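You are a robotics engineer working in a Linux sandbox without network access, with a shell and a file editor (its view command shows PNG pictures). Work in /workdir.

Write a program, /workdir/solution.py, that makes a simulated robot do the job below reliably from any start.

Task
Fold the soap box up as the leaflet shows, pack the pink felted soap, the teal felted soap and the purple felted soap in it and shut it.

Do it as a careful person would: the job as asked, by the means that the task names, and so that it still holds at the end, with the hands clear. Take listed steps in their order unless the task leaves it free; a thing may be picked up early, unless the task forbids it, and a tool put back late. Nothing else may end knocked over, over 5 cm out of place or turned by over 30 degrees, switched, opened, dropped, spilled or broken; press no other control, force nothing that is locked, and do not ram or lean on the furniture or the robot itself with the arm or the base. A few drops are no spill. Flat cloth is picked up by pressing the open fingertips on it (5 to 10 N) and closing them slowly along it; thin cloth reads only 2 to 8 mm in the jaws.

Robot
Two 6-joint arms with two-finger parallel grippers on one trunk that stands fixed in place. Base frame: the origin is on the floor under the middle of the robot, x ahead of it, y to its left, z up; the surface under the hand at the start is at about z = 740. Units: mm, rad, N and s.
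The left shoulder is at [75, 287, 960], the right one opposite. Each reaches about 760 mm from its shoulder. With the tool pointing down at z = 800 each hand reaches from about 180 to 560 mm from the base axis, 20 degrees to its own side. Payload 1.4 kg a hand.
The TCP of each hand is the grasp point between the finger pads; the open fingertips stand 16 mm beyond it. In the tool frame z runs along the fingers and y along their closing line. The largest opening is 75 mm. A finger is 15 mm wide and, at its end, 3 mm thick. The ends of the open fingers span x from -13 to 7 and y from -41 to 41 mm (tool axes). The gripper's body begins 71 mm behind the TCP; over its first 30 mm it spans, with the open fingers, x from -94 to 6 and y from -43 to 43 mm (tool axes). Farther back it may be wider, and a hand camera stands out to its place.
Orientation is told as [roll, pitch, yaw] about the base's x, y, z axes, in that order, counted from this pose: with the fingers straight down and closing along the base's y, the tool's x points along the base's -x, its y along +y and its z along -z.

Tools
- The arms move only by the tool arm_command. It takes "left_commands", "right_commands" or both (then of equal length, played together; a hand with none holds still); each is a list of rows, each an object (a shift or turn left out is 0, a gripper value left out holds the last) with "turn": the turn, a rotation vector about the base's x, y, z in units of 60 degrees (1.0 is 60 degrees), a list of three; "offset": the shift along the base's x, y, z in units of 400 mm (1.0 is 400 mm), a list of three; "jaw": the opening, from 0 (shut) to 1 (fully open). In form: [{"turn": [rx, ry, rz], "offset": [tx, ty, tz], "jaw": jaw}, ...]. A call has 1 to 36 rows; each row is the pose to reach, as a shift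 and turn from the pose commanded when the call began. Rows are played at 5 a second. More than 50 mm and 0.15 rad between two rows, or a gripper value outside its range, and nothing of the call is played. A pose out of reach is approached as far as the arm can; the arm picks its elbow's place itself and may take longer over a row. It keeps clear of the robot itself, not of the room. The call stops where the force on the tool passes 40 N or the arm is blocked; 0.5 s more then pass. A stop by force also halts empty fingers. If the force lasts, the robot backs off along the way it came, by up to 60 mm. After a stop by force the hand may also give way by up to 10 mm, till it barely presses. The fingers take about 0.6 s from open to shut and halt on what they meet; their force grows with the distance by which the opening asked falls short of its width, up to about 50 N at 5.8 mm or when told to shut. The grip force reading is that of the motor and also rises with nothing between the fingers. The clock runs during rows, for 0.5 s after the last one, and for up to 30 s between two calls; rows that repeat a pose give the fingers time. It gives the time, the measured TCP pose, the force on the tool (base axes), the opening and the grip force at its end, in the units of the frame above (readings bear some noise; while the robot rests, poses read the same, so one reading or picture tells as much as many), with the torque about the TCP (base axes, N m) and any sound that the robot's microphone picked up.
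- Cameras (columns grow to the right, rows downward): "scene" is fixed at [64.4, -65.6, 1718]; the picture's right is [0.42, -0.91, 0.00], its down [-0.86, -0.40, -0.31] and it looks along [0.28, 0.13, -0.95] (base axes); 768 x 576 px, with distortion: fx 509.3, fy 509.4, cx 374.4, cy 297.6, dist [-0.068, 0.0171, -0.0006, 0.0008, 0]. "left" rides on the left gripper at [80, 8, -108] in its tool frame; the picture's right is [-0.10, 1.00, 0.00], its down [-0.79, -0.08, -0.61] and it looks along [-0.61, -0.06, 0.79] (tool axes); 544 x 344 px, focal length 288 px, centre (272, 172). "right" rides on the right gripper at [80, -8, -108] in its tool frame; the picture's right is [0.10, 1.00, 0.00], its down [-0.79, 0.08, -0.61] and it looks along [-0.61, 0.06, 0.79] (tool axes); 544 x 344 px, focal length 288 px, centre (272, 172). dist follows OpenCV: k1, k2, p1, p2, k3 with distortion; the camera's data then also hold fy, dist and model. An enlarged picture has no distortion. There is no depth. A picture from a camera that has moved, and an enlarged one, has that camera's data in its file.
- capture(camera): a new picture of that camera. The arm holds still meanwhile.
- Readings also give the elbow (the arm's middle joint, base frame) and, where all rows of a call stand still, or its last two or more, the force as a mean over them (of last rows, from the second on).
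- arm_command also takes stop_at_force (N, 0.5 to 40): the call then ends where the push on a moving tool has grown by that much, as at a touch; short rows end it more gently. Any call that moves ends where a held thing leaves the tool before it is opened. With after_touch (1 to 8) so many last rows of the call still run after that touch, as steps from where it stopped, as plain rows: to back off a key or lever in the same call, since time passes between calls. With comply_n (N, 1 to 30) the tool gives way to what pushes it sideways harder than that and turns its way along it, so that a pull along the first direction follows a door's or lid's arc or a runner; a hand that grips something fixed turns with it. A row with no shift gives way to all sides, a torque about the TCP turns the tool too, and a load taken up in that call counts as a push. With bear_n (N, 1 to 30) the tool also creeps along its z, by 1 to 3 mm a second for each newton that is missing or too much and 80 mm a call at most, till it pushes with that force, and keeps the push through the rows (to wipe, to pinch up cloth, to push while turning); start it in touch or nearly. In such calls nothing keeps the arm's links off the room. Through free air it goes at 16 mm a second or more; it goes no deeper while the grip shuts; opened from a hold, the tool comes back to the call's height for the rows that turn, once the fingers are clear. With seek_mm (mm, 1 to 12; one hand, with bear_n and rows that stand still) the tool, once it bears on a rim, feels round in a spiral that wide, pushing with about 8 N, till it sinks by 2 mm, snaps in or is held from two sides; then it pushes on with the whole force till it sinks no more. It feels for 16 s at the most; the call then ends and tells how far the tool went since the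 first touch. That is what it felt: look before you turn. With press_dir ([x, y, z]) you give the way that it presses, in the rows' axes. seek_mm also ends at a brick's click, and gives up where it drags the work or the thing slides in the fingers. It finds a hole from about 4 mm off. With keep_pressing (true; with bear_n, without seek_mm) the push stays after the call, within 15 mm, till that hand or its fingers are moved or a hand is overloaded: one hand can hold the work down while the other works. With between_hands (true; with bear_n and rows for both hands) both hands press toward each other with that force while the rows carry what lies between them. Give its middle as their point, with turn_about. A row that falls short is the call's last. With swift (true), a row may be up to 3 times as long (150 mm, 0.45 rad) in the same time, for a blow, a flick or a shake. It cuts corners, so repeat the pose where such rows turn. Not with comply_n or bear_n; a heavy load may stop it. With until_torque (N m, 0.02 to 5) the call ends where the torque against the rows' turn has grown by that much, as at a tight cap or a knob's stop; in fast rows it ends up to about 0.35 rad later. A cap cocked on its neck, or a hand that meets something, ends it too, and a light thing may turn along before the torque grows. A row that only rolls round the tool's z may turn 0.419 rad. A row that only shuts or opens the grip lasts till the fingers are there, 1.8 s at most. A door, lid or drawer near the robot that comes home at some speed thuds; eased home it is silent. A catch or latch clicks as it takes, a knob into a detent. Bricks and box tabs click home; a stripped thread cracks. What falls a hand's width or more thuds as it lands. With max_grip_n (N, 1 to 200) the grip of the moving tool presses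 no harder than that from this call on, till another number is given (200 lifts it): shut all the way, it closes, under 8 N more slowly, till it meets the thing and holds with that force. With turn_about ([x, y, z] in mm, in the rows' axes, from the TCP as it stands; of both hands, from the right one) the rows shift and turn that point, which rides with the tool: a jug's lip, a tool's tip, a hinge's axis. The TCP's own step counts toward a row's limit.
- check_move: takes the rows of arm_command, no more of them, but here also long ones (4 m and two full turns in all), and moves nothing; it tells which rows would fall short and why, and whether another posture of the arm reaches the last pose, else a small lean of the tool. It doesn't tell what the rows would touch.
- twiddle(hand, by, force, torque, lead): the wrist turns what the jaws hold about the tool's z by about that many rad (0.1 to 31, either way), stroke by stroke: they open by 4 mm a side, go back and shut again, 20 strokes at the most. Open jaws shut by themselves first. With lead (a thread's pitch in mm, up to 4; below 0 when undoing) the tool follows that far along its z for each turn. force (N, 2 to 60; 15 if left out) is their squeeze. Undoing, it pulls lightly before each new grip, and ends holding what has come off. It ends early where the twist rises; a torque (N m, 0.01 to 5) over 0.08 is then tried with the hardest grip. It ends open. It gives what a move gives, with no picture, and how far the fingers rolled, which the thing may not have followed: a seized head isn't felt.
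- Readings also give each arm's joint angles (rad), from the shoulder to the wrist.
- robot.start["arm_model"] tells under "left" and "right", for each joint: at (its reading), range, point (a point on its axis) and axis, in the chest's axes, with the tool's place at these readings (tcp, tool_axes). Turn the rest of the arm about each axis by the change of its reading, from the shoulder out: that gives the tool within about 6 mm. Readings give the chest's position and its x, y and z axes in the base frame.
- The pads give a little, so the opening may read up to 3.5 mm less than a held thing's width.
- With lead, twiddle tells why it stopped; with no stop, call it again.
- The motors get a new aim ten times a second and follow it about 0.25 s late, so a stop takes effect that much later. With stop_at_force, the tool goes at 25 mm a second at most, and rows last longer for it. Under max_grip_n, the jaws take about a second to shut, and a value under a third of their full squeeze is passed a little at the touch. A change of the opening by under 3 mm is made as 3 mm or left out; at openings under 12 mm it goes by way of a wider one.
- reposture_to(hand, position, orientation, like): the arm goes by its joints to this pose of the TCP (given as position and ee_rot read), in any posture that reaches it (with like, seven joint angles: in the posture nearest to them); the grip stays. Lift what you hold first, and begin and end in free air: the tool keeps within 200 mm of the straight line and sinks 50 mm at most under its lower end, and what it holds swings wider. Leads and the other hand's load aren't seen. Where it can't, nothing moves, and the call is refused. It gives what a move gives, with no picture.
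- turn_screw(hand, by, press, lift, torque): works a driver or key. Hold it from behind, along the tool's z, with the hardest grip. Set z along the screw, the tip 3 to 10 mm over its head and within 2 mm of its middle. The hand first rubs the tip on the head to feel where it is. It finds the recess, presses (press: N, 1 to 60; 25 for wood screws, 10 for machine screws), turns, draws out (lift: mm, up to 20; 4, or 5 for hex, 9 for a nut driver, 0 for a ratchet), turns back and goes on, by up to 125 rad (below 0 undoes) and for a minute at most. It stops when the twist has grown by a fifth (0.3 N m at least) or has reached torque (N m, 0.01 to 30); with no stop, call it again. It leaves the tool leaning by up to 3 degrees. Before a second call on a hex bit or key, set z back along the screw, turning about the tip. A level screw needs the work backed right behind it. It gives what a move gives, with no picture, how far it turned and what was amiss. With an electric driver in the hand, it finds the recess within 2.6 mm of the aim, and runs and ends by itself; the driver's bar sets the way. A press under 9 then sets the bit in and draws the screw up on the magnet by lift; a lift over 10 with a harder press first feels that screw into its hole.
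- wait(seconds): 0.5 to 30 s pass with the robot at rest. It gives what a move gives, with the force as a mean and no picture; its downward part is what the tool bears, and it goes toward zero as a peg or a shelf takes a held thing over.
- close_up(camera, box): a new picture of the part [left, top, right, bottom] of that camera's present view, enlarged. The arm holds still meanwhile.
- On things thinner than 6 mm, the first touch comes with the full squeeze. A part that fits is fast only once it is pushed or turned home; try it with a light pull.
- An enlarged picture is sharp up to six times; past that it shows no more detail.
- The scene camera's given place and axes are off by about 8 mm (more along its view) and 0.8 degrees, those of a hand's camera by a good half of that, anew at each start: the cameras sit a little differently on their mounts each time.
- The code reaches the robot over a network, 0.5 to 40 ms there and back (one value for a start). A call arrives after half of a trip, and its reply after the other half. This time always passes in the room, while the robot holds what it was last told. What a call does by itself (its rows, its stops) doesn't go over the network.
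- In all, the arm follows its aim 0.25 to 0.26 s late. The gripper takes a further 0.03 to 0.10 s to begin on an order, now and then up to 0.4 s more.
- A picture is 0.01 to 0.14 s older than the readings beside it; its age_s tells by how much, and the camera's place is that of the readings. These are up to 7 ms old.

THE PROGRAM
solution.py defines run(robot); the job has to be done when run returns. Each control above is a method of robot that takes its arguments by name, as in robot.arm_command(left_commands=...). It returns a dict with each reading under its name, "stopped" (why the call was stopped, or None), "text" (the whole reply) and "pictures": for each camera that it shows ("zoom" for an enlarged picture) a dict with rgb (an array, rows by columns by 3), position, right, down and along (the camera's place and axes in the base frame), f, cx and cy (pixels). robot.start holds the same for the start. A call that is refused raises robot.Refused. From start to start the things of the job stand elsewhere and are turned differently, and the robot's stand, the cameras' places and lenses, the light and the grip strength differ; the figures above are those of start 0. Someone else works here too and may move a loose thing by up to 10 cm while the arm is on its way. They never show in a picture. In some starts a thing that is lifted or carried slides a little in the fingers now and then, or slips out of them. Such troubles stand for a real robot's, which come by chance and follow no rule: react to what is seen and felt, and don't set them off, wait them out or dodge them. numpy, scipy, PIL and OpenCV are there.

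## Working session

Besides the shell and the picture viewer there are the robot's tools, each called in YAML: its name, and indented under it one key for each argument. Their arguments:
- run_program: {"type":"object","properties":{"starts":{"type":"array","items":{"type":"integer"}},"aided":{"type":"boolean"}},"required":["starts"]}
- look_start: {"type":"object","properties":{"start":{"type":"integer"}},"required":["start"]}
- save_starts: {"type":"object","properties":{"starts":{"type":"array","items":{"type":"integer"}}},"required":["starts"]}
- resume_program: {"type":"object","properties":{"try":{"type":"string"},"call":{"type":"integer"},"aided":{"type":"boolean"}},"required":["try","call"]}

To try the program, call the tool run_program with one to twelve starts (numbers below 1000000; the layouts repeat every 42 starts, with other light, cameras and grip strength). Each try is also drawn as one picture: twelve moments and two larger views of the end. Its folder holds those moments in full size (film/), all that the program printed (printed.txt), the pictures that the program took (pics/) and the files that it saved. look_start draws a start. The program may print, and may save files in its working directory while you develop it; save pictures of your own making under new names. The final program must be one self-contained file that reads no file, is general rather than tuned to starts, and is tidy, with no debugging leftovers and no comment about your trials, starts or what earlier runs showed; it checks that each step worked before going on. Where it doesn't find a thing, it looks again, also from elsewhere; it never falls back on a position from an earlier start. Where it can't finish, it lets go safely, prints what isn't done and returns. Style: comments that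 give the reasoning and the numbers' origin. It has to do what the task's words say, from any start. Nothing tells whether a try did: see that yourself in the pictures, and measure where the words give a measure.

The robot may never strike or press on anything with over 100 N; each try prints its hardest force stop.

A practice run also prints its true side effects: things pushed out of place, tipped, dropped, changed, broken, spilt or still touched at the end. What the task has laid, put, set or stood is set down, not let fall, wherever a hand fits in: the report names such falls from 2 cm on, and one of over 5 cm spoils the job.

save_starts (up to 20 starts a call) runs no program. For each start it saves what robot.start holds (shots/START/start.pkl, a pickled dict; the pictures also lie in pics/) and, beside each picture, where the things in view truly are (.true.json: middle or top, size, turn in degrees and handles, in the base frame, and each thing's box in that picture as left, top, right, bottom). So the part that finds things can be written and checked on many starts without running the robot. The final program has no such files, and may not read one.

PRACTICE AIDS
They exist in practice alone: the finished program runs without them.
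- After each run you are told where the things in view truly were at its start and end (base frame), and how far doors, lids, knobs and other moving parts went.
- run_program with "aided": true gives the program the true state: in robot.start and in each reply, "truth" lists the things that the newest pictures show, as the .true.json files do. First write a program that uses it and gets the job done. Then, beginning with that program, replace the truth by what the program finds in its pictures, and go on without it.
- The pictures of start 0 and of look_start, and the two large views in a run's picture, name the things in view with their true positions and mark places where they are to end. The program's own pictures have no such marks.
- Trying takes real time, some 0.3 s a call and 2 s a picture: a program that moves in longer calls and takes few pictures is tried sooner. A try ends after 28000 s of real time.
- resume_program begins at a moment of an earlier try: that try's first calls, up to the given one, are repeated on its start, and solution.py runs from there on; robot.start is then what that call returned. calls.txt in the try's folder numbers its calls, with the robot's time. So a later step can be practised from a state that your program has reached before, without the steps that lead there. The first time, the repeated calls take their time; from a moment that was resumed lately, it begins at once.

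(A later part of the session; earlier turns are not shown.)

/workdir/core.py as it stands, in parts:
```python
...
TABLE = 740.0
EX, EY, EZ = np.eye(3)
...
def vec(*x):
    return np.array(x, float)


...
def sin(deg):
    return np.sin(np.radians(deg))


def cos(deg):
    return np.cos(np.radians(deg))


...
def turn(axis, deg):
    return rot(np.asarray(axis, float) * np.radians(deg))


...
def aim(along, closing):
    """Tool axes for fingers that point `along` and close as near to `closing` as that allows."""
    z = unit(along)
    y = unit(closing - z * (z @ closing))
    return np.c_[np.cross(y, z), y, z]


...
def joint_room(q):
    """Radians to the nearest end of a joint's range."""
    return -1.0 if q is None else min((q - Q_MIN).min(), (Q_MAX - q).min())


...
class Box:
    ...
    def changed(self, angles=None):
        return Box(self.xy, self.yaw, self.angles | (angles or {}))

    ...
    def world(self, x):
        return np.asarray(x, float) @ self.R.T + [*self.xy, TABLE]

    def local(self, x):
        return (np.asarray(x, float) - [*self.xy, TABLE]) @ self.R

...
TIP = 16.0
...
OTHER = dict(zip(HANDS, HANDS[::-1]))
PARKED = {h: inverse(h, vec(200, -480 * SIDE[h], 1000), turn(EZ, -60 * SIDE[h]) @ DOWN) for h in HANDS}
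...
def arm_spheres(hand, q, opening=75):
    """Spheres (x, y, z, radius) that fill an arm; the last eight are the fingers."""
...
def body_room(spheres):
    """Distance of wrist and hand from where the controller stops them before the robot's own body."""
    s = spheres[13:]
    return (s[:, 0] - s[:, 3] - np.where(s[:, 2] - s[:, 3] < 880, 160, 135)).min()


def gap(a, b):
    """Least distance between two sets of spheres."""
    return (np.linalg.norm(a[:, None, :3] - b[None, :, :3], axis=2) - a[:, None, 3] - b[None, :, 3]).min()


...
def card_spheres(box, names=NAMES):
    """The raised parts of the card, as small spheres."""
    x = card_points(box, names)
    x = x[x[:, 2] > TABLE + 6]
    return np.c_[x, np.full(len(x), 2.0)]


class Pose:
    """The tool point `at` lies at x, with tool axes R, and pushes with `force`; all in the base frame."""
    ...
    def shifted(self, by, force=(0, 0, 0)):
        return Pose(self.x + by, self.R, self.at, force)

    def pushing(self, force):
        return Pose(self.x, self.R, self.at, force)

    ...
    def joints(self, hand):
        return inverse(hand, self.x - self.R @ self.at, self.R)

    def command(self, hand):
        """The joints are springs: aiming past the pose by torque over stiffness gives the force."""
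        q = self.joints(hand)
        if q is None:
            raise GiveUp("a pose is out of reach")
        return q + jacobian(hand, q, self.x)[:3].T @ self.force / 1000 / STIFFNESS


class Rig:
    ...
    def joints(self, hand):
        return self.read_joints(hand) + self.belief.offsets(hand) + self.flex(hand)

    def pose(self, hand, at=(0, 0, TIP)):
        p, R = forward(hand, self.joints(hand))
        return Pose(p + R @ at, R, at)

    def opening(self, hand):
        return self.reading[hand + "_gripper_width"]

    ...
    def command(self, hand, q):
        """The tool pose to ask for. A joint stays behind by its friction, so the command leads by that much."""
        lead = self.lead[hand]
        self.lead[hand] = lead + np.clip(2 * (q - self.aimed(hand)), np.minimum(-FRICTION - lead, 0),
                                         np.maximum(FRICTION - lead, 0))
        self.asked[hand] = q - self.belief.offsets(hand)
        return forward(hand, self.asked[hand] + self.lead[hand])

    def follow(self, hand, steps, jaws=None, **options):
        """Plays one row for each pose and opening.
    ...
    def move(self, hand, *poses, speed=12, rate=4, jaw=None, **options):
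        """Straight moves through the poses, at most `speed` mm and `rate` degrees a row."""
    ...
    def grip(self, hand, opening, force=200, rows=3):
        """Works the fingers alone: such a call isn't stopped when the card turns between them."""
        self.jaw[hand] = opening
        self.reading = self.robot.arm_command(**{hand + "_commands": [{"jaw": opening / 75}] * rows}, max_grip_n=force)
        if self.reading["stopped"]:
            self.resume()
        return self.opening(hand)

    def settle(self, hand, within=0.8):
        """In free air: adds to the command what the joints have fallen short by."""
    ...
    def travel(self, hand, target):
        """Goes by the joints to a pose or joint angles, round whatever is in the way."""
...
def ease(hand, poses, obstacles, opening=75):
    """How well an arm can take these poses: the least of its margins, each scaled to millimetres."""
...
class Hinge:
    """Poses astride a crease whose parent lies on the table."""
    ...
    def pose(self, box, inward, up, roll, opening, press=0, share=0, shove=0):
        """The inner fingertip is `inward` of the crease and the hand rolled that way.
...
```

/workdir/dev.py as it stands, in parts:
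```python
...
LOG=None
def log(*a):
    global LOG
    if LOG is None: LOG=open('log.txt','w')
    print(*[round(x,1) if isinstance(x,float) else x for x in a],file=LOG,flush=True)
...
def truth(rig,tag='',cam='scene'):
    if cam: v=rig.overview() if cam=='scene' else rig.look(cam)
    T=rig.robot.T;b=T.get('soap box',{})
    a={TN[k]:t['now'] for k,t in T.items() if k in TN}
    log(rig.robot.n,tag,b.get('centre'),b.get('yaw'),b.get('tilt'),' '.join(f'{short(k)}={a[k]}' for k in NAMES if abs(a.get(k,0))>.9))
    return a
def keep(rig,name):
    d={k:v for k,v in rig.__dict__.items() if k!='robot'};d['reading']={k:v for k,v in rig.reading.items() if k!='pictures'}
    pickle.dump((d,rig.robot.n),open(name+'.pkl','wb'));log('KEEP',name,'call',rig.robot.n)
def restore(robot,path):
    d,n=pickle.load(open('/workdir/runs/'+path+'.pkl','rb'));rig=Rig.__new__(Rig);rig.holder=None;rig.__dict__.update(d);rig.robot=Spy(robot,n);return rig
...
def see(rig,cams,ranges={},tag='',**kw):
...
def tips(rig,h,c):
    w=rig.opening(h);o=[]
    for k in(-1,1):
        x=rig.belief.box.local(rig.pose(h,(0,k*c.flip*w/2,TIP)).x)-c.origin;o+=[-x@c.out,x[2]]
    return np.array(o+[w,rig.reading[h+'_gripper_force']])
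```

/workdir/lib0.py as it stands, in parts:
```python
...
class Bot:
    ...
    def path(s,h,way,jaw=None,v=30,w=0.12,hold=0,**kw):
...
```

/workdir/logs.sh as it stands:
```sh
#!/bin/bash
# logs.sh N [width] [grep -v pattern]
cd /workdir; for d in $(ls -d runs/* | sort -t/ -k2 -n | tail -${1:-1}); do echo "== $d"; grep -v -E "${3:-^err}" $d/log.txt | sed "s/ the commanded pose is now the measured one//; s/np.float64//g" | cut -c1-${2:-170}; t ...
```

```bash
cd /workdir; ./logs.sh 1 190 '^err|^left|^right|pressed|choose [a-z]* left|clamp|rolled| near \[|  at|^ X'
```

```text
== runs/042_start25
choose near front ear left -1 15 15.8 True top 0.2
197  [384.0, 189.0, 742.0] -7.0 0 far=84.6 FFE=-3.4 FBE=-3.4 near=84.4 NFE=-6.0 NBE=-6.0
   seen [387.8 188. ] -6.9 {} [651. 970.]
  swept 60 [-2.3  0.1  5.3] [0.2 0.2 0.7] 32.8 32.9
206  [383.0, 189.0, 742.0] -7.0 0 far=84.6 FFE=-3.4 FBE=-3.4 near=84.1 NFE=62.2 NBE=-6.0
  swept 131.7 [ 4.7 -0.4  5.5] [-0.2 -1.4 -0.5] 65.1 64.6
209  [382.0, 189.0, 742.0] -7.0 0 far=84.5 FFE=-3.4 FBE=-3.4 near=75.2 NFE=122.0 NBE=-6.0
  swept 64.0 [-4.2  4.4  4.9] [1.4 0.6 0.1] 31.6 32.2
215 after [381.0, 191.0, 742.0] -8.0 0 far=84.5 FFE=-3.4 FBE=-3.4 near=76.1 NFE=71.5 NBE=-6.0
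   seen [385.6 191.4] -7.3 {} [609. 902.]
KEEP near_front_ear call 215
choose far front ear left 1 15 16.0 True top 0.2
220  [381.0, 191.0, 742.0] -8.0 0 far=84.5 FFE=-3.4 FBE=-3.4 near=76.1 NFE=71.5 NBE=-6.0
   seen [386.9 191.1] -7.4 {} [579. 904.]
  swept 60 [2.3 0.7 4.8] [ 0.4 -0.5 -0.6] 32.8 32.4
229  [383.0, 190.0, 742.0] -8.0 0 far=84.8 FFE=61.8 FBE=-3.4 near=76.1 NFE=71.5 NBE=-6.0
  swept 131.7 [-3.7  0.3  6.2] [ 0.4  0.6 -0. ] 65.1 64.6
232  [383.0, 190.0, 742.0] -7.0 0 far=74.8 FFE=123.2 FBE=-3.4 near=76.1 NFE=71.5 NBE=-6.0
  swept 64.0 [3.6 0.7 5.2] [-0.1 -0.8  0. ] 31.6 31.5
238 after [384.0, 192.0, 742.0] -7.0 0 far=75.7 FFE=72.3 FBE=-3.4 near=76.1 NFE=71.4 NBE=-6.0
   seen [389.3 191.9] -6.9 {} [619. 934.]
KEEP far_front_ear call 238
choose near back ear left -1 20 16.9 False top 0.3
243  [384.0, 192.0, 742.0] -7.0 0 far=75.7 FFE=72.3 FBE=-3.4 near=76.1 NFE=71.4 NBE=-6.0
   seen [388.1 192.8] -6.9 {} [ 747. 1034.]
  swept 60 [1.7 0.8 2.9] [ 0.1  0.  -0.4] 27.2 25.8
252  [384.0, 192.0, 742.0] -7.0 0 far=75.7 FFE=72.3 FBE=-3.4 near=92.1 NFE=71.4 NBE=76.9
  swept 140.0 [8.6 1.  3.8] [-0.  -1.9  0.2] 63.7 63.4
255  [384.0, 192.0, 742.0] -7.0 0 far=75.7 FFE=72.2 FBE=-3.4 near=77.1 NFE=71.4 NBE=127.2
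  swept 69.0 [-0.3 -3.8  2.9] [-1.1  0.8  0.4] 24.8 25.8
261 after [382.0, 190.0, 742.0] -7.0 0 far=75.7 FFE=72.2 FBE=-3.4 near=73.9 NFE=71.3 NBE=74.8
   seen [386.7 190. ] -6.9 {} [ 784. 1072.]
KEEP near_back_ear call 261
choose far back ear left -1 15 15.9 True top 0.2
266  [382.0, 190.0, 742.0] -7.0 0 far=75.7 FFE=72.2 FBE=-3.4 near=73.9 NFE=71.3 NBE=74.8
   seen [388.7 192.3] -6.7 {} [638. 989.]
  swept 60 [ 2.9 -2.8  3. ] [-0.8 -0.2  0.5] 27.2 26.6
275  [375.0, 199.0, 741.0] -13.0 0 far=49.7 FFE=72.0 FBE=-3.4 near=73.9 NFE=71.3 NBE=74.6
  swept 140.0 [-5.2 -1.8  4.3] [-0.2  1.1  0.1] 63.7 63.9
278  [375.0, 199.0, 741.0] -13.0 0 far=49.7 FFE=72.0 FBE=-3.4 near=73.9 NFE=71.3 NBE=74.6
  swept 69.0 [ 4.2 -4.   2.8] [-0.7 -0.8  0. ] 24.8 24.4
284 after [377.0, 197.0, 742.0] -14.0 0 far=49.7 FFE=71.9 FBE=-3.4 near=73.9 NFE=71.3 NBE=74.6
   seen [381.8 196.8] -13.4 {} [ 670. 1005.]
choose far back ear left -1 15 20.4 True top 0.2
289  [377.0, 197.0, 742.0] -14.0 0 far=49.7 FFE=71.9 FBE=-3.4 near=73.9 NFE=71.3 NBE=74.6
   seen [381.2 196.7] -13.4 {} [651. 997.]
  swept 60 [ 7.3 -0.7  3.5] [-0.6 -1.4  0.1] 27.2 25.9
297  [380.0, 197.0, 742.0] -14.0 0 far=47.1 FFE=71.9 FBE=-3.3 near=73.9 NFE=71.3 NBE=74.5
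  swept 150.0 [-1.4  1.4  3.9] [-0.2 -0.1 -0.1] 68.1 67.5
300  [380.0, 197.0, 742.0] -14.0 0 far=47.1 FFE=71.9 FBE=-3.3 near=73.9 NFE=71.2 NBE=74.5
  swept 75.0 [ 6.6 -2.4  3.7] [-0.2 -1.2 -0. ] 24.6 25.9
306 after [382.0, 195.0, 742.0] -15.0 0 far=47.1 FFE=71.8 FBE=-3.3 near=73.9 NFE=71.2 NBE=74.5
   seen [386.5 195.1] -14.6 {} [ 673. 1003.]
choose far back ear left -1 15 15.4 True top 0.2
311  [382.0, 195.0, 742.0] -15.0 0 far=47.1 FFE=71.8 FBE=-3.3 near=73.9 NFE=71.2 NBE=74.5
   seen [386.3 195.1] -14.5 {} [646. 994.]
  swept 60 [6.2 0.  3.3] [-0.7 -0.6  0.6] 27.2 26.6
320  [385.0, 195.0, 742.0] -15.0 0 far=45.4 FFE=71.8 FBE=-2.8 near=73.9 NFE=71.2 NBE=74.5
  swept 160.0 [-1.4  2.7  4.2] [ 0.6  0.1 -0.3] 71.7 70.0
323  [385.0, 195.0, 742.0] -15.0 0 far=45.5 FFE=71.8 FBE=-2.9 near=73.9 NFE=71.2 NBE=74.5
  swept 81.0 [ 4.1 -2.1  3.6] [-0.3 -0.7 -0.1] 25.6 26.2
329 after [386.0, 192.0, 742.0] -16.0 0 far=45.5 FFE=71.8 FBE=-2.9 near=73.9 NFE=71.2 NBE=74.5
   seen [391.2 194.4] -15.5 {} [ 673. 1001.]
choose far back ear left -1 10 25.4 True top 0.1
334  [386.0, 192.0, 742.0] -16.0 0 far=45.5 FFE=71.8 FBE=-2.9 near=73.9 NFE=71.2 NBE=74.5
   seen [391.3 192.8] -15.7 {} [708. 987.]
  swept 60 [6.7 0.5 2.6] [-0.4 -1.   0.6] 27.2 26.6
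342  [389.0, 193.0, 742.0] -16.0 0 far=43.3 FFE=71.8 FBE=-3.0 near=73.9 NFE=71.2 NBE=74.4
  swept 170.0 [-0.4  2.4  3.2] [ 0.3 -0.4  0. ] 74.4 74.1
345  [389.0, 192.0, 742.0] -16.0 0 far=43.4 FFE=71.7 FBE=-3.0 near=73.9 NFE=71.2 NBE=74.4
  swept 87.0 [ 4.1 -1.   3.1] [-0.  -0.7 -0.1] 28.0 27.1
351 after [390.0, 189.0, 742.0] -17.0 0 far=43.4 FFE=71.7 FBE=-3.0 near=73.9 NFE=71.2 NBE=74.4
   seen [395.7 191.7] -16.5 {} [710. 995.]
KEEP far_back_ear call 351
```

```bash
cd /workdir; cat > f2.py <<'E'
import sys;sys.path.insert(0,'/workdir')
from f1 import *
def tip_pose(c,box,s,z,roll,w,k,fs=0,fz=0):
    "fingertip k (-1 inner, 1 outer) at s inward, z up"
    R=box.R@turn(c.axis,roll)@turn(c.out,c.lean)@aim(-EZ,c.out*c.flip)
    return Pose(box.world(c.origin-c.out*s+EZ*z),R,vec(-7*np.sign(round(R[2,0],1)),k*c.flip*w/2,TIP),EZ*fz-box.R@c.out*fs)
def pressers(box,spots,tilts,aways):
    for spot,tilt,away,az in itertools.product(spots,tilts,aways,range(0,360,30)):
        R=box.R@aim(-EZ*cos(tilt)-vec(cos(away),sin(away),0)*sin(tilt),vec(cos(az),sin(az),0))
        yield Pose(box.world([*spot,1.5]),R,vec(-7*np.sign(round(R[2,0],1)),0,TIP),-EZ*18)
def team(rig,h,options,holds):
    "options: list of (thing, poses, opening)"
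    box=rig.belief.box;card=card_spheres(box);ob=np.vstack([rig.fixtures,card]);g=OTHER[h];H=[];W=[]
    for P in holds:
        e,s=ease(g,[P,P.shifted(EZ*50)],ob,0)
        if e>0: H.append((min(e,gap(s,card)+3),P,s))
    for o,ps,w in options:
        e,s=ease(h,ps,rig.fixtures,w)
        if e>0: W.append((e,o,s))
    H.sort(key=lambda x:-x[0]);best=max(((min(a[0],b[0],gap(a[2],b[2])-10),a[1],b[1]) for a in W for b in H[:60]),key=lambda x:x[0])
    log('team',len(W),len(H),best[0],best[1].flip,best[1].lean,best[1].origin,box.local(best[2].x),best[2].R[:,2]@box.R,best[2].R[:,0]@box.R);return best[1:]
def hold(rig,g,P):
    rig.travel(g,P.shifted(EZ*50));rig.grip(g,0,rows=1);rig.move(g,P.shifted(EZ*8));rig.settle(g)
    rig.move(g,P.pushing((0,0,0)),P.pushing(-EZ*4),P,speed=5);rig.holder=g
def unhold(rig,g):
    rig.holder=None;p=rig.pose(g);rig.move(g,p,p.shifted(EZ*25-p.R[:,2]*40),speed=15)
def lift_path(c,B,R,N=5,end=100):
    ps=[]
    for f in np.arange(0,end+.1,2.5):
        over=np.interp(f,[0,30,90],[1.5,1.5,22]);rad=np.interp(f,[0,35,60],[N,N,0]);tan=np.interp(f,[0,10],[0,230/R])
        ps.append(tip_pose(c,B,-R*cos(f)-1.35*sin(f),1.35+R*sin(f)-over,-8,50,1,rad*cos(f)+tan*sin(f),-rad*sin(f)+tan*cos(f)))
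    return ps
def where(rig,h,c,k):
    x=rig.belief.box.local(rig.pose(h,(0,k*c.flip*rig.opening(h)/2,TIP)).x)-c.origin;return vec(-x@c.out,x[2],rig.opening(h))
def lift(rig,h,c,R):
    B=rig.belief.box;T=lambda s,z,*f:tip_pose(c,B,s,z,-8,50,1,*f)
    rig.move(h,T(-R-9,30),jaw=50,speed=20);rig.move(h,T(-R-9,7));rig.settle(h)
    rig.move(h,T(-R-9,0),T(-R-9,0,0,-2),T(-R,0,2,-2),T(-R,0,6,-1),speed=3);log(' at edge',where(rig,h,c,1))
    ps=lift_path(c,B,R);ok=rig.follow(h,ps[:13]);log(' 30',where(rig,h,c,1));truth(rig,'','scene')
    ok=ok and rig.follow(h,ps[13:]);log(' up',where(rig,h,c,1));rig.robot.wait(seconds=4);truth(rig,'','scene')
    if ok: rig.move(h,ps[-8].pushing((0,0,0)),ps[20].pushing((0,0,0)))
    p=rig.pose(h);rig.move(h,p.shifted(EZ*50),speed=20)
def roll_path(c,B):
    A=B.angles;f0,p0=A['front']-12,A['top']+A['inner'];p1=max(p0,25);ps=[];ws=[]
    d=lambda a:vec(-cos(a),sin(a))
    for f,p in [*np.linspace((f0,p0),(90,p1),12),*[(90,p) for p in np.arange(p1+5,180,5)],(90,180)]:
        x=vec(0,1.35)+47*d(f)+7*d(f+p/2)+np.interp(p,[0,90,180],[32,30,34])*d(f+p)+1.35*d(f+p-90)
        x[0]-=np.interp(f+p,[150,190],[3.5,0]);r=np.interp(p,[130,178],[25,0])
        w=max((x[0]+1.35+np.interp(p,[50,100],[12,0]))/cos(r),25 if p<90 else 0)
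        F=d(f+p+90)*np.interp(p,[0,60],[3,6]);F[0]=max(F[0],0)+np.interp(p,[60,100,140],[0,1.5,0])
        ps.append(tip_pose(c,B,*x,-r,w,-1,*F));ws.append(w)
    return ps,ws
def roll(rig,h,c):
    B=rig.belief.box;ps,ws=roll_path(c,B);P=ps[0].pushing((0,0,0))
    rig.travel(h,P.shifted(EZ*40));rig.move(h,P,jaw=ws[0]);n=len(ps)
    for a,b in((0,12),(12,n-19),(n-19,n-11),(n-11,n-5),(n-5,n)):
        ok=rig.follow(h,ps[a:b],ws[a:b]);log(' roll',b-n,where(rig,h,c,-1),(B.local(ps[b-1].x)-c.origin)[1:],ws[b-1]);truth(rig,'',h)
        if not ok: break
    if ok: rig.grip(h,3);log(' shut',where(rig,h,c,-1),rig.reading[h+'_gripper_force']);truth(rig,'',h)
    rig.grip(h,30);p=rig.pose(h);rig.move(h,p,p.shifted(EZ*70),speed=20)
def front(rig):
    box=rig.belief.box;opts=[]
    for fl,le in itertools.product((1,-1),(0,)):
        c=Hinge('front',0,fl,le);opts.append((c,lift_path(c,box,98.5)[::10]+roll_path(c,box.changed({'front':55}))[0][::6],50))
    rig.travel('left',PARKED['left'])
    c,P=team(rig,'right',opts,pressers(box,[(0,35),(-30,35),(30,35)],(30,45),(60,90,120)))
    rig.travel('right',tip_pose(c,box,-100,120,-8,50,1));see(rig,['scene','right']);B=rig.belief.box
    hold(rig,'left',Pose(B.world(box.local(P.x)),B.R@box.R.T@P.R,P.at,P.force))
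    lift(rig,'right',c,98.5);see(rig,['scene','right'],tag='lifted');keep(rig,'lifted')
    roll(rig,'right',c);unhold(rig,'left');see(rig,['scene','right'],tag='rolled');keep(rig,'rolled')
E
cat > solution.py <<'E'
import sys;sys.path.insert(0,'/workdir')
from f2 import *
def run(robot):
    rig=restore(robot,'042_start25/near_back_ear');front(rig)
E
cat > t12.py <<'E'
from f2 import *
import dev;dev.LOG=sys.stdout
rig=restore(type('R',(),{'start':{},'Refused':0}),'042_start25/near_back_ear');box=rig.belief.box;opts=[]
for fl,le in itertools.product((1,-1),(0,)):
    c=Hinge('front',0,fl,le);opts.append((c,lift_path(c,box,98.5)[::10]+roll_path(c,box.changed({'front':55}))[0][::6],50));print(ease('right',opts[-1][1],rig.fixtures,50)[0])
import time;t=time.time()
c,P=team(rig,'right',opts,pressers(box,[(0,35),(-30,35),(30,35)],(30,45),(60,90,120)));print(time.time()-t)
E
python3 t12.py
```

```text
-1000
-1000Traceback (most recent call last):
  File "/workdir/t12.py", line 7, in <module>
    c,P=team(rig,'right',opts,pressers(box,[(0,35),(-30,35),(30,35)],(30,45),(60,90,120)));print(time.time()-t)
        ~~~~^^^^^^^^^^^^^^^^^^^^^^^^^^^^^^^^^^^^^^^^^^^^^^^^^^^^^^^^^^^^^^^^^^^^^^^^^^^^^^
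  File "/workdir/f2.py", line 20, in team
    H.sort(key=lambda x:-x[0]);best=max(((min(a[0],b[0],gap(a[2],b[2])-10),a[1],b[1]) for a in W for b in H[:60]),key=lambda x:x[0])
                                    ~~~^^^^^^^^^^^^^^^^^^^^^^^^^^^^^^^^^^^^^^^^^^^^^^^^^^^^^^^^^^^^^^^^^^^^^^^^^^^^^^^^^^^^^^^^^^^^^
ValueError: max() iterable argument is empty
```

```bash
cd /workdir; cat >> dev.py <<'E'
def parts(hand,pose,ob=None,w=50):
    q=pose.joints(hand)
    if q is None or joint_room(q)<-1: return None
    l=pose.command(hand);s=arm_spheres(hand,q,w)
    return np.degrees(q).round().astype(int).tolist(),round(float(joint_room(q)),2),round(float(joint_room(l)),2),round(body_room(arm_spheres(hand,l,w))),round((s[:-8,2]-s[:-8,3]).min()-TABLE),None if ob is None else round(gap(s[:-8],ob))
def offline(path):
    global LOG
    import sys;LOG=sys.stdout;return restore(type('R',(),{'start':{},'Refused':0}),path)
E
cat > t12.py <<'E'
from f2 import *
rig=offline('042_start25/near_back_ear');box=rig.belief.box
for fl in (1,-1):
    c=Hinge('front',0,fl,0)
    for p in lift_path(c,box,98.5)[::10]+roll_path(c,box.changed({'front':55}))[0][::8]: print(fl,box.local(p.x),parts('right',p),parts('left',p))
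E
python3 t12.py
```

```text
1 [  -0.  -185.    -0.1] ([50, 43, 99, 31, 86, -123], -0.08, -0.11, 112, 57, None) ([48, 43, 100, 43, 96, -139], -0.36, -0.34, 101, 57, None)
1 [   0.  -176.3   41.5] ([51, 39, 95, 39, 86, -122], -0.07, -0.1, 113, 98, None) ([47, 36, 99, 49, 96, -140], -0.38, -0.35, 102, 98, None)
1 [  -0.  -150.8   68.5] ([52, 41, 85, 47, 86, -120], -0.04, -0.06, 114, 125, None) ([44, 30, 102, 52, 96, -143], -0.43, -0.42, 108, 125, None)
1 [  -0.  -113.3   79.6] ([55, 47, 71, 55, 86, -118], -0.0, -0.01, 140, 136, None) ([39, 25, 108, 52, 97, -148], -0.52, -0.51, 114, 136, None)
1 [ -0.  -70.7  76.4] ([57, 58, 51, 64, 87, -116], 0.04, 0.03, 121, 133, None) ([33, 21, 114, 48, 97, -154], -0.63, -0.62, 117, 133, None)
1 [   0.  -153.7   59.2] ([45, 28, 117, 15, 75, -125], -0.13, -0.14, 110, 91, None) ([54, 50, 78, 71, 107, -130], -0.22, -0.2, 102, 91, None)
1 [ -0.  -99.2  85.7] ([50, 32, 102, 24, 77, -121], -0.05, -0.06, 113, 117, None) ([48, 39, 91, 68, 109, -136], -0.31, -0.3, 105, 117, None)
1 [  0.  -64.2  75.6] ([52, 38, 96, 24, 77, -119], -0.01, -0.02, 103, 104, None) ([45, 36, 98, 61, 109, -139], -0.37, -0.36, 105, 104, None)
1 [ -0.  -52.4  54.6] ([53, 42, 94, 22, 78, -118], -0.0, 0.01, 97, 83, None) ([44, 38, 102, 56, 110, -141], -0.4, -0.4, 105, 83, None)
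1 [  0.  -54.9  31.9] ([53, 45, 95, 18, 78, -118], -0.0, 0.01, 100, 61, None) ([44, 40, 103, 52, 110, -141], -0.39, -0.4, 107, 61, None)
1 [  0.  -72.4  16.1] ([56, 58, 66, 52, 88, -117], 0.02, 0.02, 113, 72, None) ([36, 31, 116, 34, 94, -151], -0.57, -0.57, 113, 72, None)
-1 [  -0.  -185.    -0.1] ([41, 53, 79, 42, 85, 48], 0.81, 0.92, 99, 57, None) ([41, 56, 74, 55, 97, 34], 0.58, 0.5, 94, 57, None)
-1 [   0.  -176.3   41.5] ([42, 50, 74, 49, 85, 49], 0.67, 0.79, 124, 98, None) ([40, 51, 74, 60, 97, 33], 0.49, 0.4, 121, 98, None)
-1 [  -0.  -150.8   68.5] ([44, 53, 63, 58, 85, 51], 0.52, 0.59, 124, 125, None) ([37, 45, 77, 62, 97, 30], 0.46, 0.41, 124, 125, None)
-1 [  -0.  -113.3   79.6] ([46, 63, 42, 69, 85, 53], 0.33, 0.38, 127, 136, None) ([33, 40, 83, 60, 97, 26], 0.48, 0.45, 128, 136, None)
-1 [ -0.  -70.7  76.4] None ([27, 37, 90, 56, 97, 21], 0.55, 0.53, 133, 133, None)
-1 [   0.  -153.7   59.2] ([36, 39, 98, 26, 72, 45], 1.08, 1.13, 117, 91, None) ([46, 67, 44, 85, 109, 42], 0.04, -0.02, 115, 91, None)
-1 [ -0.  -99.2  85.7] ([41, 43, 83, 35, 73, 50], 0.93, 1.0, 121, 117, None) ([41, 54, 63, 78, 111, 37], 0.18, 0.13, 122, 117, None)
-1 [  0.  -64.2  75.6] ([43, 49, 76, 36, 74, 53], 0.92, 0.95, 120, 104, None) ([38, 51, 72, 71, 111, 34], 0.31, 0.31, 126, 104, None)
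-1 [ -0.  -52.4  54.6] ([44, 53, 74, 33, 74, 53], 0.95, 0.93, 92, 83, None) ([37, 51, 76, 65, 112, 32], 0.4, 0.45, 102, 83, None)
-1 [  0.  -54.9  31.9] ([44, 55, 75, 30, 74, 53], 1.01, 0.98, 93, 61, None) ([37, 53, 78, 62, 112, 32], 0.45, 0.5, 102, 61, None)
-1 [  0.  -72.4  16.1] ([48, 75, 32, 69, 88, 54], 0.32, 0.33, 103, 72, None) ([30, 45, 92, 45, 94, 23], 0.75, 0.76, 105, 72, None)
```

```bash
cd /workdir && ls && cat solution.py && wc -l src/*.py dev.py f1.py f2.py
```

```text
__pycache__
build.py
card.py
core.py
dev.py
e1.py
e10.py
e11.py
e12.py
e13.py
e14.py
e15.py
e16.py
e17.py
e18.py
e19.py
e2.py
e20.py
e21.py
e22.py
e3.py
e4.py
e5.py
e6.py
e7.py
e8.py
e9.py
f1.py
f2.py
fit0.py
fit1.py
fit2.py
k0.py
k1.py
k2.py
k3.py
k4.py
kin.py
last.sh
lay.py
lib0.py
lib1.py
logs.sh
mont.py
p1.py
pics
runs
shots
solution.py
src
start0
t1.py
t10.py
t11.py
t12.py
t2.py
t3.py
t4.py
t5.py
t6.py
t7.py
t8.py
t9.py
tmp
util.py
v1.py
import sys;sys.path.insert(0,'/workdir')
from f2 import *
def run(robot):
    rig=restore(robot,'042_start25/near_back_ear');front(rig)
  213 src/a_geom.py
  312 src/b_see.py
  288 src/c_move.py
   74 src/d_fold.py
   89 dev.py
   84 f1.py
   70 f2.py
 1130 total
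```

```bash
cd /workdir && cat src/a_geom.py src/d_fold.py
```

```text
import itertools

import cv2
import numpy as np
from scipy.ndimage import gaussian_filter, map_coordinates, maximum_filter1d
from scipy.optimize import least_squares
from scipy.spatial.transform import Rotation

HANDS = ("left", "right")
TABLE = 740.0
EX, EY, EZ = np.eye(3)


class GiveUp(Exception):
    """A step has failed and cannot be repaired."""


def vec(*x):
    return np.array(x, float)


def unit(x):
    return np.asarray(x, float) / np.linalg.norm(x)


def sin(deg):
    return np.sin(np.radians(deg))


def cos(deg):
    return np.cos(np.radians(deg))


def rot(rotvec):
    return cv2.Rodrigues(np.asarray(rotvec, float))[0]


def turn(axis, deg):
    return rot(np.asarray(axis, float) * np.radians(deg))


def rotvec(R):
    return Rotation.from_matrix(R).as_rotvec()


def aim(along, closing):
    """Tool axes for fingers that point `along` and close as near to `closing` as that allows."""
    z = unit(along)
    y = unit(closing - z * (z @ closing))
    return np.c_[np.cross(y, z), y, z]


# ---------------------------------------------------------------- the arms
# Link lengths and ranges are those of robot.start["arm_model"], without its locked third joint.

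SIDE = {"left": -1, "right": 1}
DOWN = np.diag([-1.0, 1, -1])
Q_MIN = vec(-2.583, -1.536, 0.035, -1.536, 0.035, -2.059)
Q_MAX = vec(3.019, 2.059, 3.054, 1.536, 3.107, 2.059)
Q_SQUARE = vec(0, 0, np.pi / 2, np.pi / 2, np.pi / 2, 0)
WRIST_TO_TCP = vec(44, 0, 166.3)


def shoulder(hand):
    return vec(60, -300 * SIDE[hand], 960)


def links(hand, q):
    """Place and axes of the six links; the last is the tool."""
    s, d = SIDE[hand], q - Q_SQUARE
    R1 = rot(EZ * s * d[0])
    R2 = R1 @ rot(EY * d[1])
    R3 = R2 @ rot(EY * d[2])
    R4 = R3 @ rot(EY * d[3])
    R5 = R4 @ rot(-EX * s * d[4])
    R6 = R5 @ rot(-EZ * s * d[5]) @ DOWN
    p1 = shoulder(hand)
    p2 = p1 + R1 @ [20, 0, 0]
    p3 = p2 + R2 @ [0, 0, 264]
    p4 = p3 + R3 @ [245, 0, 60]
    p5 = p4 + R4 @ [0, 0, -74]
    return [(p1, R1), (p2, R2), (p3, R3), (p4, R4), (p5, R5), (p5 + R6 @ WRIST_TO_TCP, R6)]


def forward(hand, q):
    return links(hand, q)[5]


def inverse(hand, p, R):
    """Joint angles (elbow up) for a tool pose, or None beyond the arm's length."""
    s = SIDE[hand]
    w = p - R @ WRIST_TO_TCP - shoulder(hand)
    swing = np.arctan2(w[1], w[0])
    Q = rot(-EZ * swing) @ R @ DOWN
    pitch = np.arctan2(Q[0, 2], Q[2, 2])
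    x = np.hypot(w[0], w[1]) - 20 + 74 * np.sin(pitch)
    z = w[2] + 74 * np.cos(pitch)
    k = (264 ** 2 + x * x + z * z - 245 ** 2 - 60 ** 2) / (2 * 264 * np.hypot(x, z))
    if abs(k) > 1:
        return None
    upper = np.arctan2(x, z) - np.arccos(k)
    fore = np.arctan2(x - 264 * np.sin(upper), z - 264 * np.cos(upper)) - np.arctan2(245, 60)
    lean, roll = np.arcsin(np.clip(-Q[1, 2], -1, 1)), np.arctan2(Q[1, 0], Q[1, 1])
    return Q_SQUARE + [s * swing, upper, fore - upper, pitch - fore, -s * lean, -s * roll]


def joint_room(q):
    """Radians to the nearest end of a joint's range."""
    return -1.0 if q is None else min((q - Q_MIN).min(), (Q_MAX - q).min())


def jacobian(hand, q, point):
    """Motion (mm, rad) of a point that rides with the tool, for each radian of each joint."""
    L, s = links(hand, q), SIDE[hand]
    axes = np.array([s * L[0][1][:, 2], L[1][1][:, 1], L[2][1][:, 1], L[3][1][:, 1],
                     -s * L[4][1][:, 0], -s * L[4][1][:, 2]])
    pivots = np.array([L[i][0] for i in (0, 1, 2, 3, 4, 4)])
    return np.c_[np.cross(axes, point - pivots), axes].T


# ---------------------------------------------------------------- the blank
# Box frame: origin under the middle of the base, u (x) to the far side wall, v (y) to the lid.
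# The outline was measured in enlarged pictures of the flat blank.

CARD = 2.7
HALF = 86.5
WALL = 47.0


def mirrored(outline):
    return [(-u, v) for u, v in outline[::-1]]


def symmetric(half):
    return half + mirrored(half)


# name: parent, a point on the crease, the crease's axis (folding up is positive), outline
PANELS = {
    "base": (None, None, None, symmetric([(HALF, -HALF), (HALF, HALF)])),
    "front": ("base", (0, -HALF), (-1, 0), symmetric([(88, -133.5), (88, -HALF)])),
    "top": ("front", (0, -133.5), (-1, 0), symmetric([(84, -140.5), (84, -133.5)])),
    "inner": ("top", (0, -140.5), (-1, 0),
              symmetric([(31, -185), (32, -188), (63, -188), (64, -185), (80.6, -185), (83.8, -140.5)])),
    "back": ("base", (0, HALF), (1, 0), symmetric([(86, HALF), (86, 133.5)])),
    "lid": ("back", (0, 133.5), (1, 0), symmetric([(82, 133.5), (82, 295.5), (76.5, 297)])),
    "flap": ("lid", (0, 297), (1, 0), symmetric([(76.5, 297), (65.5, 334)])),
}
for _name, _s in (("far", 1), ("near", -1)):
    _own = (lambda outline: outline) if _s > 0 else mirrored
    PANELS[_name] = ("base", (HALF * _s, 0), (0, -_s),
                     _own([(HALF, -83.2), (133.4, -83.2), (133.4, 83.2), (HALF, 83.2)]))
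    PANELS[_name + " front ear"] = (_name, (0, -83.2), (-1, 0), _own(
        [(89.3, -83.2), (89.3, -142.9), (121.4, -142.9), (131.4, -122.5), (131.4, -83.2)]))
    PANELS[_name + " back ear"] = (_name, (0, 83.2), (1, 0), _own(
        [(89.3, 83.2), (131.4, 83.2), (131.4, 117.5), (121, 137.1), (89.3, 137.1)]))
    PANELS[_name + " wing"] = ("lid", (82 * _s, 0), (0, -_s), _own(
        [(82, 138.4), (90.5, 140.4), (99, 146.3), (106.2, 154.6), (112.9, 166), (120.7, 182),
         (120.7, 273.3), (82, 288.5)]))
SLOTS = [[(29, -81.7), (29, -77.7), (66, -77.7), (66, -81.7)]]
SLOTS.append(mirrored(SLOTS[0]))
NAMES = list(PANELS)


def lineage(name):
    """The creases between the base and a panel."""
    return [] if name == "base" else lineage(PANELS[name][0]) + [name]


def inside(outline, x):
    """Which of the points x lie in the polygon."""
    a = np.asarray(outline, float)
    b = np.roll(a, -1, 0)
    u, v = x[:, :1], x[:, 1:2]
    rise = np.where(b[:, 1] == a[:, 1], 1e-9, b[:, 1] - a[:, 1])
    crossed = ((a[:, 1] > v) != (b[:, 1] > v)) & (u < a[:, 0] + (v - a[:, 1]) * (b[:, 0] - a[:, 0]) / rise)
    return crossed.sum(1) % 2 == 1


class Box:
    """Where the blank lies and how far each crease is folded (degrees)."""

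    def __init__(self, xy, yaw, angles=None):
        self.xy, self.yaw = vec(*xy), float(yaw)
        self.angles = dict.fromkeys(NAMES[1:], 0.0) | (angles or {})

    def changed(self, angles=None):
        return Box(self.xy, self.yaw, self.angles | (angles or {}))

    @property
    def R(self):
        return turn(EZ, self.yaw)

    def world(self, x):
        return np.asarray(x, float) @ self.R.T + [*self.xy, TABLE]

    def local(self, x):
        return (np.asarray(x, float) - [*self.xy, TABLE]) @ self.R

    def placed(self):
        """For each panel, the turn and shift that take its flat coordinates into the base frame."""
        out = {"base": (self.R, vec(*self.xy, TABLE))}
        for name in NAMES[1:]:
            parent, point, axis, _ = PANELS[name]
            R, pivot = turn([*axis, 0], self.angles[name]), vec(*point, CARD / 2)
            Rp, tp = out[parent]
            out[name] = Rp @ R, Rp @ (pivot - R @ pivot) + tp
        return out

    def point(self, name, u, v):
        """Box coordinates of the point of a panel that lay at u, v in the flat blank."""
        R, t = self.placed()[name]
        return self.local(R @ [u, v, CARD / 2] + t)


# ---------------------------------------------------------------- choosing the arms' places

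def ease(hand, poses, obstacles, opening=75):
    """How well an arm can take these poses: the least of its margins, each scaled to millimetres."""
    margins, shapes = [], []
    for pose in poses:
        q = pose.joints(hand)
        if joint_room(q) < 0:
            return -1000, None
        loaded = pose.command(hand)
        s = arm_spheres(hand, q, opening)
        # A straight elbow (its reading under 0.4) has neither reach nor stiffness to spare.
        margins += [200 * (min(joint_room(loaded), joint_room(q), q[2] - 0.4) - 0.03),
                    body_room(arm_spheres(hand, loaded, opening)),
                    (s[:-8, 2] - s[:-8, 3]).min() - TABLE, gap(s[:-8], obstacles)]
        shapes.append(s)
    return min(margins), np.vstack(shapes)


class Hinge:
    """Poses astride a crease whose parent lies on the table."""

    def __init__(self, name, along, flip, lean=0):
        _, point, axis, outline = PANELS[name]
        self.name, self.flip, self.lean = name, flip, lean
        self.axis = vec(*axis, 0)
        self.out = np.cross(EZ, self.axis)
        self.origin = vec(*point, 0) + abs(self.axis) * along
        self.width = ((np.array(outline) - point) @ self.out[:2]).max()

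    def pose(self, box, inward, up, roll, opening, press=0, share=0, shove=0):
        """The inner fingertip is `inward` of the crease and the hand rolled that way.

        `share` is the part of the press that the outer fingertip bears.
        """
        R = box.R @ turn(self.axis, roll) @ turn(self.out, self.lean) @ aim(-EZ, self.out * self.flip)
        tip = vec(-7 * np.sign(round(R[2, 0], 1)), -self.flip * opening / 2, TIP)
        aside = vec(0, self.flip * opening * share, 0)
        return Pose(box.world(self.origin - self.out * inward + EZ * up) + R @ aside, R, tip + aside,
                    -EZ * press - box.R @ self.out * shove)


class Corner:
    """Poses in which one fingertip pins the flat wall beside an ear while the other pushes the ear round."""

    def __init__(self, name, flip, lean):
        side, (_, v), _, outline = PANELS[name]
        self.name, self.flip, self.lean = name, flip, lean
        u = PANELS[side][1][0]
        self.origin, self.out, self.inward = vec(u, v, 0), EY * np.sign(v), -EX * np.sign(u)
        self.length = abs(np.array(outline)[:, 1] - v).max()
        # The pinning finger stands clear of the ear's end, half way round its path.
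        self.pin = self.origin + self.way(62) * (self.length + 13)

    def way(self, angle):
        return self.out * cos(angle) + self.inward * sin(angle)

    def pose(self, box, angle, up=1.5, press=0):
        """The pose and opening with which the ear stands at `angle`."""
        push, roll = self.way(angle + 90), np.interp(angle, [0, 50, 110], [3.5, 7, 16])
        touch = self.origin + self.way(angle) * (42 - 8 * ((angle - 62) / 75) ** 2)
        line = touch - self.pin
        for _ in range(3):
            # The fingertip is 14 mm wide and 4 mm thick.
            along = unit(line) @ push
            line = touch - push * (CARD / 2 + 7 * np.sqrt(1 - along ** 2) + 4 * max(along, 0)) - self.pin
        closing = unit(line) * cos(roll) + EZ * sin(roll)
        opening = min(np.linalg.norm(line) / cos(roll), 75)
        trailing = np.sign(np.cross(self.inward, self.out)[2])
        R = box.R @ turn(closing, self.lean * trailing) @ aim(-EZ + closing * closing[2], closing * self.flip)
        tip = vec(-7 * np.sign(round(R[2, 0], 1)), -self.flip * opening / 2, TIP)
        return Pose(box.world(self.pin + EZ * up) + R[:, 0] * tip[0], R, tip, -EZ * press), opening
```

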